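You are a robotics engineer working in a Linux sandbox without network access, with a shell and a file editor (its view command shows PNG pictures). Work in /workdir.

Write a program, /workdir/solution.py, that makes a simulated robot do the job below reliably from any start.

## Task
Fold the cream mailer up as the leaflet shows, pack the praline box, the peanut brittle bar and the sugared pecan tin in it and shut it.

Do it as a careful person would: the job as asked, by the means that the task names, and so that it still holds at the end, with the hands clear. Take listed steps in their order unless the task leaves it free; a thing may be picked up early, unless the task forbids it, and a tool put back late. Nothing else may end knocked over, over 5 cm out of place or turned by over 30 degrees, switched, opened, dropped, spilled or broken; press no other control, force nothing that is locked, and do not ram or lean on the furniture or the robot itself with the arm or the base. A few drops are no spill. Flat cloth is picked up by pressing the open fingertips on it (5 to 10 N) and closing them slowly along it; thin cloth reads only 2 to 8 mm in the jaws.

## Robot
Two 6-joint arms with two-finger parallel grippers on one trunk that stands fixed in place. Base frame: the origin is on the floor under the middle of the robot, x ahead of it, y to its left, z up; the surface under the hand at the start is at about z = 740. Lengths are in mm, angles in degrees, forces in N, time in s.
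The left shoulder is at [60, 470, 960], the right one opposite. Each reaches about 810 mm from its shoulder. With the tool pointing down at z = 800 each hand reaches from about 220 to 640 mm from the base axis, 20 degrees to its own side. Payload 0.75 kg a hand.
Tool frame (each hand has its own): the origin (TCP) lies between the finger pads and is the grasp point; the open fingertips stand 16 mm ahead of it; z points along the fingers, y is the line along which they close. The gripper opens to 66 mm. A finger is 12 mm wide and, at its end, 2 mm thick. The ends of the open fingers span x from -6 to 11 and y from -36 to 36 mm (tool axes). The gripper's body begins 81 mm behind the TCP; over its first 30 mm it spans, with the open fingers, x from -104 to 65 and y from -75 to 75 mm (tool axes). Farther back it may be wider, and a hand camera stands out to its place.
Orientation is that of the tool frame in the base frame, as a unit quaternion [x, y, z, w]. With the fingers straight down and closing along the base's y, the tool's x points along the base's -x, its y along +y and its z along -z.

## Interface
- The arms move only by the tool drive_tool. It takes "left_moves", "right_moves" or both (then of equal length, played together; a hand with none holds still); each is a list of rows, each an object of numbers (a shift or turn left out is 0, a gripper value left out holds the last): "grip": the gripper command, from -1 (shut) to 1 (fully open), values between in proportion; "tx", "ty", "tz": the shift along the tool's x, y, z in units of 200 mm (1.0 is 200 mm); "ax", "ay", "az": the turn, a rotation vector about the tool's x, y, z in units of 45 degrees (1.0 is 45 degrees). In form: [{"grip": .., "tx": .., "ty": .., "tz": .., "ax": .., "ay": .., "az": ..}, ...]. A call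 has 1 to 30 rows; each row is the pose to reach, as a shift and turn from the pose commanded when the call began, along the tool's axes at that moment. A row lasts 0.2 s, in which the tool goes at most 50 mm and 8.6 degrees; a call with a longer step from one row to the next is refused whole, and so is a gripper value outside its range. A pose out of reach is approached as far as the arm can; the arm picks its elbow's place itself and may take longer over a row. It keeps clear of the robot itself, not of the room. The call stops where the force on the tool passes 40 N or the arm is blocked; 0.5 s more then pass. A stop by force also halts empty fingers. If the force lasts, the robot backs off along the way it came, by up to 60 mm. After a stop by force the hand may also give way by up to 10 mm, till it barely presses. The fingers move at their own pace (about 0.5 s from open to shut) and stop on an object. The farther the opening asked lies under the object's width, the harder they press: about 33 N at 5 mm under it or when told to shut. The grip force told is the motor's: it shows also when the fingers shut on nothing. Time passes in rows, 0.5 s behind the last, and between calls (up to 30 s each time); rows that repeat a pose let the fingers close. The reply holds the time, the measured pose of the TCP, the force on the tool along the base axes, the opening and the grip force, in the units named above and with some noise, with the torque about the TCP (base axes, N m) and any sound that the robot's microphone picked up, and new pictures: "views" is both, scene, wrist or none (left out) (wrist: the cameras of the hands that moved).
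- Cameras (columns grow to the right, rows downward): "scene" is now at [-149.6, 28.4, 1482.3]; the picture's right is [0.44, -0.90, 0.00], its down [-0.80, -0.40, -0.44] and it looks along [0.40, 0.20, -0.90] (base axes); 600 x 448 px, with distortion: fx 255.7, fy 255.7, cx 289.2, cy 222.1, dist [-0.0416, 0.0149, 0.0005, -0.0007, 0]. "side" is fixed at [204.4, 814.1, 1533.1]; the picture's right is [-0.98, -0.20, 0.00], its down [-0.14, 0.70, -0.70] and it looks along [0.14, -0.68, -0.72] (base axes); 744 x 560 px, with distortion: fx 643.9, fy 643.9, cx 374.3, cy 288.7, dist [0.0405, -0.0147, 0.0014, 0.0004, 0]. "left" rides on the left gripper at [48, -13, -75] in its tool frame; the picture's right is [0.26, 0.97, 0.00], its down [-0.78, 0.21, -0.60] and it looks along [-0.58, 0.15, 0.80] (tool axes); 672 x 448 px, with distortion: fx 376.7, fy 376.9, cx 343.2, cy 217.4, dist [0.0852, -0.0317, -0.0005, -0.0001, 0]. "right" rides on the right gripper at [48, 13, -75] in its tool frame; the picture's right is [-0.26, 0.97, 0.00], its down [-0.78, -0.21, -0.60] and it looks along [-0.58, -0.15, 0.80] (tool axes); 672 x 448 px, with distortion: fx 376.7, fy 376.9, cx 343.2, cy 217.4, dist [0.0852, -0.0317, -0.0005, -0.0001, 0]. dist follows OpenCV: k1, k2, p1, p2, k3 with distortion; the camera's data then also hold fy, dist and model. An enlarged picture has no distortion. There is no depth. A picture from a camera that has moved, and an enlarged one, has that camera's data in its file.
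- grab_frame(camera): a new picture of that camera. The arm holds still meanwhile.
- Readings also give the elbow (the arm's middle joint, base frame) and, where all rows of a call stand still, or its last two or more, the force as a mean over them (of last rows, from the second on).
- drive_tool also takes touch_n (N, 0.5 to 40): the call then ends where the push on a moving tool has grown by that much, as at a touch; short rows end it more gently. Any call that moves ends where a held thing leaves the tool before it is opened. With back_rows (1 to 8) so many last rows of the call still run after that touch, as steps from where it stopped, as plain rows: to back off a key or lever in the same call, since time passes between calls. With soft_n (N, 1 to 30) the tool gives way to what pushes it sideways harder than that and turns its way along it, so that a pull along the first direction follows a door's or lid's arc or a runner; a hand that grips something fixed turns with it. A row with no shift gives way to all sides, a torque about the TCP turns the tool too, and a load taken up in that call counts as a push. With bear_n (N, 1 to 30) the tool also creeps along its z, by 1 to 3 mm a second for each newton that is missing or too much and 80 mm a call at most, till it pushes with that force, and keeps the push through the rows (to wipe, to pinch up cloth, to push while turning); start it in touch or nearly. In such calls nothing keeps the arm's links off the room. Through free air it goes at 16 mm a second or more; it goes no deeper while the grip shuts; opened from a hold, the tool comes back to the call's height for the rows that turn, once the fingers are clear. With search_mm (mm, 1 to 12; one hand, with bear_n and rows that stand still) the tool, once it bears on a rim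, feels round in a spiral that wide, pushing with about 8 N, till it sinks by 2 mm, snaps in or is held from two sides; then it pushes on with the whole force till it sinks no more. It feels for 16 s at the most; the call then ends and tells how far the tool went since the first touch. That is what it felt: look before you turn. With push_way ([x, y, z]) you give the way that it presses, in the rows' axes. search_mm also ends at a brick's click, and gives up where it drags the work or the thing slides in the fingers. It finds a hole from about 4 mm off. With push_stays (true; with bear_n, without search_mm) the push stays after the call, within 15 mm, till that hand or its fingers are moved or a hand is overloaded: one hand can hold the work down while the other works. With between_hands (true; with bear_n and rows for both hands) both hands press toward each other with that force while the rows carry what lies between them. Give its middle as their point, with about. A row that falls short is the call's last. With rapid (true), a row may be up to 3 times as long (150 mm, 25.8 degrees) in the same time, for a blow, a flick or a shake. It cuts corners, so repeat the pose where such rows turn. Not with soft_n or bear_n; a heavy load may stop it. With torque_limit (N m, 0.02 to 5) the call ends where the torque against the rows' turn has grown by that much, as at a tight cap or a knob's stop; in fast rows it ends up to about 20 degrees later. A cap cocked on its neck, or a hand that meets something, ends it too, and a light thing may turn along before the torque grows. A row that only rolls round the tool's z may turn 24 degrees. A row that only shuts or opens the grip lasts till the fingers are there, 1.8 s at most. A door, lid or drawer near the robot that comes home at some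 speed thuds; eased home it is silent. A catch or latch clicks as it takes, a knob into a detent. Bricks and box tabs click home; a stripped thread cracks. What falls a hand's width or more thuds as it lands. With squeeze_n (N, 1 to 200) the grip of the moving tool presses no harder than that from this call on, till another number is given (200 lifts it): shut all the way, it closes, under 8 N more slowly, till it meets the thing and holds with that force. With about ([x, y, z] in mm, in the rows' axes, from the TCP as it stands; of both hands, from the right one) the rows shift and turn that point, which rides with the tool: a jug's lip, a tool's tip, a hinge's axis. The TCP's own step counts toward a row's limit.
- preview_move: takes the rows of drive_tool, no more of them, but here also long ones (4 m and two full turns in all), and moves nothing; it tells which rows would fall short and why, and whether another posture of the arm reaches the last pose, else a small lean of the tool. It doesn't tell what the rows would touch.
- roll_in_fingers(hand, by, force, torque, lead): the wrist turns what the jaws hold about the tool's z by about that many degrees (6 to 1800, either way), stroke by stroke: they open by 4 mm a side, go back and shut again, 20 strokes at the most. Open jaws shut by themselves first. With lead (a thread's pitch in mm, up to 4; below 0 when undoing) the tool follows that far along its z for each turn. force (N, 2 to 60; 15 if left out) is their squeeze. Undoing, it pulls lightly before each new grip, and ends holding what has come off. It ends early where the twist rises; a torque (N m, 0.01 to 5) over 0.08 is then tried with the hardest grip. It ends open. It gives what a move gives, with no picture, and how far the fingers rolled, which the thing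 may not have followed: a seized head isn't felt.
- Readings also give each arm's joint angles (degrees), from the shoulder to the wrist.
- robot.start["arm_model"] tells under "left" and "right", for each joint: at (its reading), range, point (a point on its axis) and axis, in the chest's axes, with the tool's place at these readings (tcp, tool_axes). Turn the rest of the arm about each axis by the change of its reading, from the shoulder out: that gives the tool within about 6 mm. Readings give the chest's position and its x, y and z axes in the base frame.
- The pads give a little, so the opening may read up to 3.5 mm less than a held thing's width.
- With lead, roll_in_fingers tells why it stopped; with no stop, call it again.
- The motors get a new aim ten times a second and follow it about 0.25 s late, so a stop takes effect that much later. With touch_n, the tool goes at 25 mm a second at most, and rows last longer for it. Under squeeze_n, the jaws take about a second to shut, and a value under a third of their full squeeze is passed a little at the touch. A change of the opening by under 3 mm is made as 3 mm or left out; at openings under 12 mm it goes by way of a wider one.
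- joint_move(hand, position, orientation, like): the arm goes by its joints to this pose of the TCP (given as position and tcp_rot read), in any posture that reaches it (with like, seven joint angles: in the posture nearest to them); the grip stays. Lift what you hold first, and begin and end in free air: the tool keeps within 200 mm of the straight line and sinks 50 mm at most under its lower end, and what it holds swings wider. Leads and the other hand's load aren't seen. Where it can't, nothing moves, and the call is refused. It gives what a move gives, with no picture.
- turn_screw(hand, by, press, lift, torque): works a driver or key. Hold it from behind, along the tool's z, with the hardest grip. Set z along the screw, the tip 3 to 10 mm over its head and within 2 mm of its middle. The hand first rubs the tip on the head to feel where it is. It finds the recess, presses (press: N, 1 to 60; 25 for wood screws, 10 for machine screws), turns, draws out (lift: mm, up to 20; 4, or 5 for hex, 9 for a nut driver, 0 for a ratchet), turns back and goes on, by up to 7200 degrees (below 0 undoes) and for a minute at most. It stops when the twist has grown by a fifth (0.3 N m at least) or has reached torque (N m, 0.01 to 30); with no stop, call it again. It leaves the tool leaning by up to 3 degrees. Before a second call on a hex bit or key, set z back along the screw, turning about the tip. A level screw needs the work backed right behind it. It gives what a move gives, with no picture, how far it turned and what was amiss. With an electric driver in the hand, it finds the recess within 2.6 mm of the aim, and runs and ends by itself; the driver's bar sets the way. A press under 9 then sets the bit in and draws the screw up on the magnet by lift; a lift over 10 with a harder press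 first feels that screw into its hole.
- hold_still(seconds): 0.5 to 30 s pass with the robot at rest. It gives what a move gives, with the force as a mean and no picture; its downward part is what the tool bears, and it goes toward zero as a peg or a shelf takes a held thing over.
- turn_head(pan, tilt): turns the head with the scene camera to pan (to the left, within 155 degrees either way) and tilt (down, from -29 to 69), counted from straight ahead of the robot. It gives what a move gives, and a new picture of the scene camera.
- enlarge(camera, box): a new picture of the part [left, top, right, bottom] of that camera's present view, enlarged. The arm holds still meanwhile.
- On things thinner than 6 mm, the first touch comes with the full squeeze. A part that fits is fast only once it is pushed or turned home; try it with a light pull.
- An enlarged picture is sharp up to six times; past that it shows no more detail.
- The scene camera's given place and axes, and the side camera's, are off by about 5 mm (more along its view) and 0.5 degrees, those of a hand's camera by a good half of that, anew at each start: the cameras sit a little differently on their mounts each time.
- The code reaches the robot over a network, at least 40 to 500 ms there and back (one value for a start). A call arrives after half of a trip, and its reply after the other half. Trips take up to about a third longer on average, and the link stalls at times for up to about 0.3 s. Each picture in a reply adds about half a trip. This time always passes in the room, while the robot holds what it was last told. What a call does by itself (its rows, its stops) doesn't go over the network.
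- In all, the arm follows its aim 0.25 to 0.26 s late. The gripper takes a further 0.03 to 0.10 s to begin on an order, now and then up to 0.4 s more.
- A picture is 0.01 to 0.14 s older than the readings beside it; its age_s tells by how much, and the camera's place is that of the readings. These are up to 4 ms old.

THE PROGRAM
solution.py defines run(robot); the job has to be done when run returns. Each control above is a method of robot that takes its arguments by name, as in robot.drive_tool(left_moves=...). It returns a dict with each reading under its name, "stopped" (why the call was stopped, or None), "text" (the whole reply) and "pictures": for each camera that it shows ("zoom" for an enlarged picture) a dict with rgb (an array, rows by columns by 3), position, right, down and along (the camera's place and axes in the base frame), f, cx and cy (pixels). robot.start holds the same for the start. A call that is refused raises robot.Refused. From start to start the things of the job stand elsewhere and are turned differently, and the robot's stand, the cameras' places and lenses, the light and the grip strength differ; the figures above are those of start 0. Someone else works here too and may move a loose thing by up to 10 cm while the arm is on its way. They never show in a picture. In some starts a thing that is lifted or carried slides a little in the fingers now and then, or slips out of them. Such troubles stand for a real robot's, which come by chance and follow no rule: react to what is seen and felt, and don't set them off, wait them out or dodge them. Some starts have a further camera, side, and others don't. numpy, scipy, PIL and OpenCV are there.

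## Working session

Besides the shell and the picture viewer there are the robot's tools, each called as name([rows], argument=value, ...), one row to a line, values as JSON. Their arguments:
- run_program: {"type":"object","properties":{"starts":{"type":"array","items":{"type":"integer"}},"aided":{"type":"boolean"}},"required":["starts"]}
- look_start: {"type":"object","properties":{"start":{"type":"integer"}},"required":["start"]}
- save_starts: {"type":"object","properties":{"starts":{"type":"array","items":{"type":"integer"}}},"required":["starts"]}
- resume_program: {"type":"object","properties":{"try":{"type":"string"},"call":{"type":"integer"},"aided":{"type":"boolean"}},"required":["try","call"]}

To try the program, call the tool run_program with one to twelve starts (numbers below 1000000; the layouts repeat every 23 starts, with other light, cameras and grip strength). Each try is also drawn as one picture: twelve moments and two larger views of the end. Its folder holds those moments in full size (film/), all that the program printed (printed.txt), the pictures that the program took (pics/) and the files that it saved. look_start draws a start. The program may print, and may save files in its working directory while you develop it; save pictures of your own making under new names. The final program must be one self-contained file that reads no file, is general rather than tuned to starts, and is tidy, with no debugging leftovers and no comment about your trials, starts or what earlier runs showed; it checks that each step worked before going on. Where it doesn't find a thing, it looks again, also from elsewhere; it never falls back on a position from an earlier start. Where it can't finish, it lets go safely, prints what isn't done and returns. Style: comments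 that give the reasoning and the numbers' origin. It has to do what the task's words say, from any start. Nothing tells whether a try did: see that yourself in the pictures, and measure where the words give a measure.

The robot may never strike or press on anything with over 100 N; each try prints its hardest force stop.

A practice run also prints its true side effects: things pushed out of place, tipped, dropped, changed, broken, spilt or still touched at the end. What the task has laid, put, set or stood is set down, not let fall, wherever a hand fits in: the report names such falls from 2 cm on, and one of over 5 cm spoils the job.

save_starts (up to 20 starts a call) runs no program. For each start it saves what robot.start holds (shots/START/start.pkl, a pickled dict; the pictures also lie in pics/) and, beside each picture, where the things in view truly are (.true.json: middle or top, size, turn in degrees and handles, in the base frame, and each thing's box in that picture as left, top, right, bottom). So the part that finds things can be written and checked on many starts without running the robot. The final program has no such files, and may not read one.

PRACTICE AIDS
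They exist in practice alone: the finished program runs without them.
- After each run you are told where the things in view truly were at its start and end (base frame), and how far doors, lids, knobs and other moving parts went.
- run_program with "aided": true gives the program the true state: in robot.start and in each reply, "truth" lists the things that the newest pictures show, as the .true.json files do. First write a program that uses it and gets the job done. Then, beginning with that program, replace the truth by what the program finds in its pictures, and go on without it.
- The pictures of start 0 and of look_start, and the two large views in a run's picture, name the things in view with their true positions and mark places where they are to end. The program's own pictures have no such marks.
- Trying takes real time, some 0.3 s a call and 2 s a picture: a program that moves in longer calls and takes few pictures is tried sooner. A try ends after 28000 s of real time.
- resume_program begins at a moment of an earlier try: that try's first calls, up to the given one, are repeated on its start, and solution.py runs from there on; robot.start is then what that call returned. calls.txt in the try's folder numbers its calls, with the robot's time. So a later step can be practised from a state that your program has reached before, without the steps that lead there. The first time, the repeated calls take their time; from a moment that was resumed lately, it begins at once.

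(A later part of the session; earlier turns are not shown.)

```bash
cd /workdir; ls; wc -l src/*.py; cat mk.sh
```

```text
__pycache__
dry.py
exp
mk.sh
old
pics
runs
sheet.py
shots
solution.py
src
start0
tmp
   326 src/a_motion.py
    91 src/b_mailer.py
   480 src/c_vision.py
    47 src/chk.py
   154 src/d_eyes.py
    96 src/dev0.py
   353 src/e_place.py
   318 src/f_fold.py
   215 src/g_shut.py
   108 src/h_run.py
   135 src/z_dev.py
  2323 total
#!/bin/bash
# mk.sh final | mk.sh 'python lines for the dev build'
cd /workdir; cat src/[a-h]_*.py > tmp/v.py
if [ "$1" = final ]; then cp tmp/v.py solution.py; else (cat tmp/v.py src/z_dev.py; echo "RESUME=None"; echo "$1") > solution.py; fi
python -m py_compile solution.py
```

```bash
cd /workdir; cat src/a_motion.py src/b_mailer.py
```

```text
import re
from collections import namedtuple
from contextlib import suppress

import cv2
import numpy as np
from scipy.optimize import least_squares
from scipy.spatial.transform import Rotation

HANDS = ("left", "right")
# +1 for the right arm; also the side of the mailer (its x) that the hand works on.
SIDE = {"left": -1, "right": 1}
OTHER = {"left": "right", "right": "left"}
X, Y, Z = np.eye(3)


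class Trouble(Exception):
    """A step did not work out."""


# ------------------------------------------------------------------ geometry

def unit(v):
    v = np.asarray(v, float)
    return v / np.linalg.norm(v)


def sin(a):
    return np.sin(np.radians(a))


def cos(a):
    return np.cos(np.radians(a))


def wrap(a, period=360):
    return (a + period / 2) % period - period / 2


def bearing(v):
    return np.degrees(np.arctan2(v[1], v[0]))


def rot(v):
    return cv2.Rodrigues(np.radians(np.asarray(v, float)))[0]


def rotvec(R):
    return Rotation.from_matrix(R).as_rotvec(degrees=True)


def rot_z(a):
    c, s = cos(a), sin(a)
    return np.array([[c, -s, 0], [s, c, 0], [0, 0, 1]])


def rot_y(a):
    c, s = cos(a), sin(a)
    return np.array([[c, 0, s], [0, 1, 0], [-s, 0, c]])


def axes(z, y, camera=None):
    """The tool's axes with the fingers along z, closing as nearly along y as they can.

    Of the two ways to do so, that with the hand camera toward `camera` is taken.
    """
    z = unit(z)
    y = unit(y - z * np.dot(y, z))
    if camera is not None and np.cross(y, z) @ camera < 0:
        y = -y
    return np.c_[np.cross(y, z), y, z]


# ------------------------------------------------------------------ the arms

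TIP = np.array([4.0, 0.0, 15.0])        # middle of the fingertips' ends, from the TCP
UPPER_ARM = np.array([59.55, 0.0, 300.0])   # links as arm_model gives them
FOREARM = 300.0
HAND = TIP + [0, 0, 199.74]
JOINT_LOW = np.array([-170, -100, 22, -174, 8, -172])
JOINT_HIGH = np.array([170, 69.3, 172, 174, 123, 172])
# Degrees by which each joint gives way to 1 N m of push and of the arm's own weight,
# from readings against commands.
GIVE = np.array([0.38, 0.22, 0.25, 0.9, 0.45, 2.3])
SAG = np.array([0.25, 0.15, 0.165, 0.9, 0.55, 0.5])


def block(x, y, z):
    return np.stack(np.meshgrid(np.linspace(*x, 3), np.linspace(*y, 7), np.linspace(*z, 3)), -1).reshape(-1, 3)


# The gripper's rail, its camera and the bracket opposite, and the open fingers; from the fingertips.
HAND_BODY = np.vstack([block((-23, 15), (-75, 75), (-121, -94)), block((34, 61), (-25, 25), (-112, -87)),
                       block((-116, -41), (-22, 22), (-155, -115))])
FINGERS = np.vstack([block((-6, 6), (-35, 35), (-6, 0)), block((-20, 15), (-52, 52), (-70, -35))])


def shoulder(hand):
    return np.array([60.0, -470.0 * SIDE[hand], 960.0])


def chain(hand, q):
    """Fingertip point, tool axes, and a point on and the direction of each joint's axis."""
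    m = SIDE[hand]
    waist = rot_z(m * q[0])
    fore = waist @ rot_y(q[1] + q[2])
    rolled = fore @ rot_z(m * q[3])
    R = rolled @ rot_y(q[4]) @ rot_z(m * q[5])
    root = shoulder(hand)
    elbow = root + waist @ rot_y(q[1]) @ UPPER_ARM
    wrist = elbow + FOREARM * fore[:, 2]
    points = np.array([root, root, elbow, wrist, wrist, wrist])
    ways = np.array([m * Z, waist[:, 1], waist[:, 1], m * fore[:, 2], rolled[:, 1], m * R[:, 2]])
    return wrist + R @ HAND, R, points, ways


def forward(hand, q):
    return chain(hand, q)[:2]


def inverse(hand, p, R):
    """Joint angles for a fingertip pose, elbow up and wrist bent forward."""
    m = SIDE[hand]
    w = p - R @ HAND - shoulder(hand)
    upper = np.linalg.norm(UPPER_ARM)
    crank = np.arctan2(UPPER_ARM[0], UPPER_ARM[2])
    bend = np.arccos(np.clip((w @ w - upper ** 2 - FOREARM ** 2) / (2 * upper * FOREARM), -1, 1))
    lean = (np.arctan2(np.hypot(w[0], w[1]), w[2])
            - np.arctan2(FOREARM * np.sin(bend), upper + FOREARM * np.cos(bend)))
    yaw = np.arctan2(w[1], w[0])
    W = (rot_z(np.degrees(yaw)) @ rot_y(np.degrees(lean + bend))).T @ R
    return np.degrees([m * yaw, lean - crank, bend + crank, m * np.arctan2(W[1, 2], W[0, 2]),
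                       np.arccos(np.clip(W[2, 2], -1, 1)), m * np.arctan2(W[2, 1], -W[2, 0])])


def joint_room(q):
    """Degrees left to the nearest joint limit (a stretched elbow is one); below 0 out of reach."""
    return min((q - JOINT_LOW).min(), (JOINT_HIGH - q).min())


def joint_loads(hand, q, push):
    """Torques (N m) of the arm's weight, and those needed to push with the fingertips."""
    p, R, points, ways = chain(hand, q)
    root, elbow, wrist = points[1:4]
    weight = np.zeros(6)
    # Masses (kg) and their places are fitted to the sag that the readings show.
    for joints, mass, at in ((2, 0.8, root + 0.62 * (elbow - root)),
                             (3, 0.9, elbow + 0.63 * (wrist - elbow)),
                             (6, 0.75, wrist + R @ [-15, 0, 70])):
        weight[:joints] += (np.cross(at - points, -9.81e-3 * mass * Z) * ways).sum(1)[:joints]
    return weight, (np.cross(p - points, push) * ways).sum(1) / 1000


class Way:
    """A point on a hand's way. What is left out stays as it was, but for push (N), which ends.

    step is the length of a row; on a loose way the hand's roll may lag where its joint ends.
    """

    def __init__(self, p=None, R=None, width=None, push=(0, 0, 0), step=24, loose=False):
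        self.loose = loose
        self.p = None if p is None else np.array(p, float)
        self.R, self.width, self.step = R, width, step
        self.push = np.array(push, float)


class Arm:
    """Turns true fingertip poses into the commands that bring the soft arm there."""

    def __init__(self, hand, reading):
        self.hand = hand
        self.zero = np.zeros(6)             # true joint angles minus those read
        self.shift = np.zeros(3)            # what is then still missing to the true fingertips
        self.width = reading[hand + "_width"]
        self.restart(reading)

    def read(self, reading):
        R = Rotation.from_quat(reading[self.hand + "_tcp_rot"]).as_matrix()
        return reading[self.hand + "_position"] + R @ TIP, R

    def true(self, reading):
        return self.pose(inverse(self.hand, *self.read(reading)))

    def pose(self, q):
        p, R = forward(self.hand, q + self.zero)
        return p + self.shift, R

    def joints(self, p, R, like=None, loose=False):
        """With `like`, the last joint stays on that posture's side of its stop, and short of it."""
        q = inverse(self.hand, p - self.shift, R) - self.zero
        roll = wrap(q[5]) if like is None else like[5] + wrap(q[5] - like[5])
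        q[5] = np.clip(roll, JOINT_LOW[5] + 0.5, JOINT_HIGH[5] - 0.5)
        if abs(q[5] - roll) > 16 and not loose:
            q[5] = roll
        return q

    def restart(self, reading):
        """Takes the command to be the one that would hold the arm where it is read."""
        self.q = inverse(self.hand, *self.read(reading))
        self.lead, self.push = np.zeros(6), np.zeros(3)
        self.sent = self.command(self.q, self.lead, self.push)

    @property
    def aim(self):
        return self.pose(self.q)

    def command(self, q, lead, push):
        """The pose to ask for: ahead by the sag, by the friction and by what the push needs."""
        weight, pushing = joint_loads(self.hand, q, push)
        friction = np.array([0.27, 0.25, 0.3, 0.1, 0.06, 0.3]) + [0, 0.06, 0.07, 0, 0, 0] * abs(weight)
        return forward(self.hand, q + GIVE * pushing - SAG * weight + friction * lead)

    def plan(self, ways):
        """One state for each row: joints, friction lead, push, opening and the pose to ask for."""
        (p, R), q, lead, push, width = self.aim, self.q, self.lead, self.push, self.width
        rows = []
        for way in ways:
            shift = np.zeros(3) if way.p is None else way.p - p
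            turn = np.zeros(3) if way.R is None else rotvec(R.T @ way.R)
            width = width if way.width is None else way.width
            n = int(max(np.linalg.norm(shift) / way.step, np.linalg.norm(turn) / 5.5,
                        np.linalg.norm(way.push - push) / 6) - 1e-3) + 1
            times = np.arange(1, n + 1.0)
            if np.linalg.norm(shift) > 13 * n:
                # From speed the soft joints overshoot by millimetres and stick there: ease off.
                times = np.r_[times[:-1], n - 0.4, n - 0.12, n]
            for t in times / n:
                new = self.joints(p + t * shift, R @ rot(t * turn), q, way.loose)
                if joint_room(new) < min(0, joint_room(q)) or abs(new - q).max() > 45:
                    raise Trouble(f"the {self.hand} arm does not reach {np.round(p + t * shift)}, joints {np.round(new)}")
                now = push + t * (way.push - push)
                # A joint that turns back by 0.2 degrees is led through its friction band;
                # at rest against something the friction fades.
                resting = way.p is None and way.R is None and now.any()
                lead, q = np.clip(lead + (new - q) / 0.1, -1, 1) * (not resting), new
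                last, new = rows[-1][4] if rows else self.sent, self.command(q, lead, now)
                swing = rotvec(last[1].T @ new[1])
                parts = int(max(np.linalg.norm(new[0] - last[0]) / 45, np.linalg.norm(swing) / 8)) + 1
                for u in np.arange(1, parts + 1) / parts:      # keeps within a row's limits
                    rows.append((q, lead, now, width, (last[0] + u * (new[0] - last[0]), last[1] @ rot(u * swing))))
            p, R, push = p + shift, R @ rot(turn), way.push
        return rows

    def reaches(self, *ways):
        try:
            return bool(self.plan(ways))
        except Trouble:
            return False

    def as_row(self, state):
        (p0, R0), (p, R) = self.sent, state[4]
        shift = R0.T @ (p - R @ TIP - p0 + R0 @ TIP) / 200
        values = [*shift, *rotvec(R0.T @ R) / 45, np.clip(state[3] / 33 - 1, -1, 1)]
        return dict(zip(("tx", "ty", "tz", "ax", "ay", "az", "grip"), map(float, values)))


class Rig:
    """Both arms and the newest reading."""

    def __init__(self, robot):
        self.robot = robot
        self.reading = robot.start
        self.clicks = 0
        self.carried = None
        self.arm = {hand: Arm(hand, robot.start) for hand in HANDS}

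    def call(self, name, **arguments):
        try:
            reply = getattr(self.robot, name)(**arguments)
        except self.robot.Refused as why:
            raise Trouble(f"{name} was refused: {why}")
        self.clicks += bool(re.search(r"heard:.*click", reply["text"]))
        # A reply that is only a picture has no readings; the last ones then stand.
        self.reading = {**self.reading, **reply}
        return self.reading

    def where(self, hand):
        return self.arm[hand].true(self.reading)

    def bodies(self, hand):
        """Points whose hulls hold the hand and the forearm."""
        p, R = self.where(hand)
        elbow, wrist = chain(hand, inverse(hand, p, R))[2][2:4]
        cube = block((-45, 45), (-45, 45), (-45, 45))
        return np.vstack([np.vstack([HAND_BODY, FINGERS]) @ R.T + p, wrist + cube]), np.vstack([wrist + cube, elbow + cube])

    def jump(self, hand, p, R, like=None):
        """By the joints, through free air. It also makes the commanded pose known again."""
        arm = self.arm[hand]
        q = arm.joints(np.asarray(p, float), R, like, True)
        lead = np.clip((q - inverse(hand, *arm.read(self.reading))) / 0.5, -1, 1)
        p, R = arm.command(q, lead, np.zeros(3))
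        stop = self.call("joint_move", hand=hand, position=(p - R @ TIP).tolist(),
                         orientation=Rotation.from_matrix(R).as_quat().tolist(),
                         like=np.insert(q, 2, 0).tolist())["stopped"]
        if stop:
            arm.restart(self.reading)
            raise Trouble("the arm was stopped: " + stop)
        arm.q, arm.lead, arm.push, arm.sent = q, lead, np.zeros(3), (p, R)

    def move(self, hand, *ways, **options):
        self.move_both({hand: ways}, **options)

    def move_both(self, ways, **options):
        plans = {hand: self.arm[hand].plan(way) for hand, way in ways.items()}
        count = max(map(len, plans.values()))
        first = 0
        while first < count:
            parts = {hand: [plan[min(i, len(plan) - 1)] for i in range(first, min(count, first + 30))]
                     for hand, plan in plans.items()}
            rows = {hand + "_moves": [self.arm[hand].as_row(state) for state in part] for hand, part in parts.items()}
            # A row that falls short would end the call without a word.
            verdict = self.call("preview_move", **rows)["text"]
            if "fall short" in verdict:
                raise Trouble(verdict)
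            stop = self.call("drive_tool", **rows, **options)["stopped"]
            if stop and (self.carried or "left the tool" not in stop):
                for hand in parts:
                    self.arm[hand].restart(self.reading)
                raise Trouble("the arm was stopped: " + stop)
            # Card that yields between the fingers is reported as lost; the way then goes on.
            done = int(re.search(r"row (\d+)", stop)[1]) if stop and "row " in stop else 30
            for hand, part in parts.items():
                arm = self.arm[hand]
                arm.q, arm.lead, arm.push, arm.width, arm.sent = part[:done][-1]
            first += done


# ------------------------------------------------------------------ the mailer
# Its frame: the middle of the floor panel's underside; x along the long side, y toward the
# lid, z up. All outlines are measured from pictures of the flat blank.

CARD = 3.0


def mirrored(half):
    return half + [(-x, y) for x, y in half[::-1]]


def make_panels():
    """name: (parent, a point of the crease, its axis, outline when flat). Parents come first."""
    panels = {
        "floor": (None, (0, 0), X, mirrored([(93.3, -44), (93.3, 44)])),
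        "front": ("floor", (0, -44), -X, mirrored(
            [(0, -95.3), (5.5, -96.7), (9.7, -100.8), (11.2, -106.2), (89.8, -106.2), (89.8, -44)])),
        "back": ("floor", (0, 44), X, mirrored([(89.8, 44), (89.8, 107)])),
        "lid": ("back", (0, 107), X, mirrored([(82.1, 107), (82.1, 191.6)])),
        "tuck": ("lid", (0, 191.6), X, mirrored(
            [(76.8, 191.6), (76.9, 226), (75.4, 234.6), (70.5, 242), (63, 246.7), (54.5, 248.1)])),
    }
    ear = [(89.8, 47), (124.7, 47.2), (128.5, 51), (128.5, 88.7), (104, 103.3), (89.8, 104.4)]
    sides = {
        "outer": ("floor", 93.3, [(93.3, -44), (97, -45.1), (155.4, -45.1), (155.4, 45.1), (97, 45.1), (93.3, 44)]),
        "top": ("outer", 156.4, [(155.4, -40.8), (163.1, -40.8), (163.1, 40.8), (155.4, 40.8)]),
        "inner": ("top", 163.1, [(163.1, -40.8), (222.1, -37.7), (222.1, -10), (224.5, -8),
                                 (224.5, 8), (222.1, 10), (222.1, 37.7), (163.1, 40.8)]),
        "front ear": ("front", 89.8, [(x, -y) for x, y in ear]),
        "back ear": ("back", 89.8, ear),
        "wing": ("lid", 82.1, [(82.1, 109.8), (91, 111), (100, 114.2), (109, 119.5), (118, 126.8),
                               (126.5, 135.6), (134.8, 146), (134.8, 165.9), (82.1, 184.6)]),
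    }
    for hand, side in SIDE.items():
        for name, (parent, x, outline) in sides.items():
            parent = f"{hand} {parent}" if parent in sides else parent
            panels[f"{hand} {name}"] = (parent, (side * x, 0), -side * Y, [(side * u, v) for u, v in outline])
    return {name: (parent, np.array([*point, CARD / 2]), axis, np.array(outline, float))
            for name, (parent, point, axis, outline) in panels.items()}


PANELS = make_panels()
CREASES = list(PANELS)[1:]


class Mailer:
    """Where the mailer stands with its floor down, and how far each crease is folded (90 is square).

    While it is tipped, the heavy lid lies flat and the floor is raised instead.
    """

    def __init__(self, origin, R, angles=None, tipped=False):
        self.origin, self.R, self.tipped = np.array(origin, float), R, tipped
        self.angles = {**dict.fromkeys(CREASES, 0.0), **(angles or {})}

    def folded(self, angles, tipped=False):
        return Mailer(self.origin, self.R, {**self.angles, **angles}, tipped)

    def moved(self, shift, turn):
        return Mailer(self.origin + [shift[0], shift[1], 0], rot_z(turn) @ self.R, self.angles, self.tipped)

    @property
    def tilt(self):
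        return self.angles["back"] * self.tipped

    def at(self, *p):
        return self.origin + self.R @ np.array(p, float)

    def local(self, p):
        return (p - self.origin) @ self.R

    @property
    def yaw(self):
        return np.degrees(np.arctan2(self.R[1, 0], self.R[0, 0]))

    def frames(self):
        """For each panel (R, t): a point p of the flat blank now lies at R p + t."""
        floor, hinge = self.R @ rot(-self.tilt * X), PANELS["back"][1]
        frames = {"floor": (floor, self.at(*hinge) - floor @ hinge)}
        for name in CREASES:
            parent, point, axis, _ = PANELS[name]
            R, t = frames[parent]
            turned = R @ rot(axis * self.angles[name])
            frames[name] = (turned, t + R @ point - turned @ point)
        return frames

    def on(self, name, *p):
        R, t = self.frames()[name]
        return R @ np.array(p, float) + t
```

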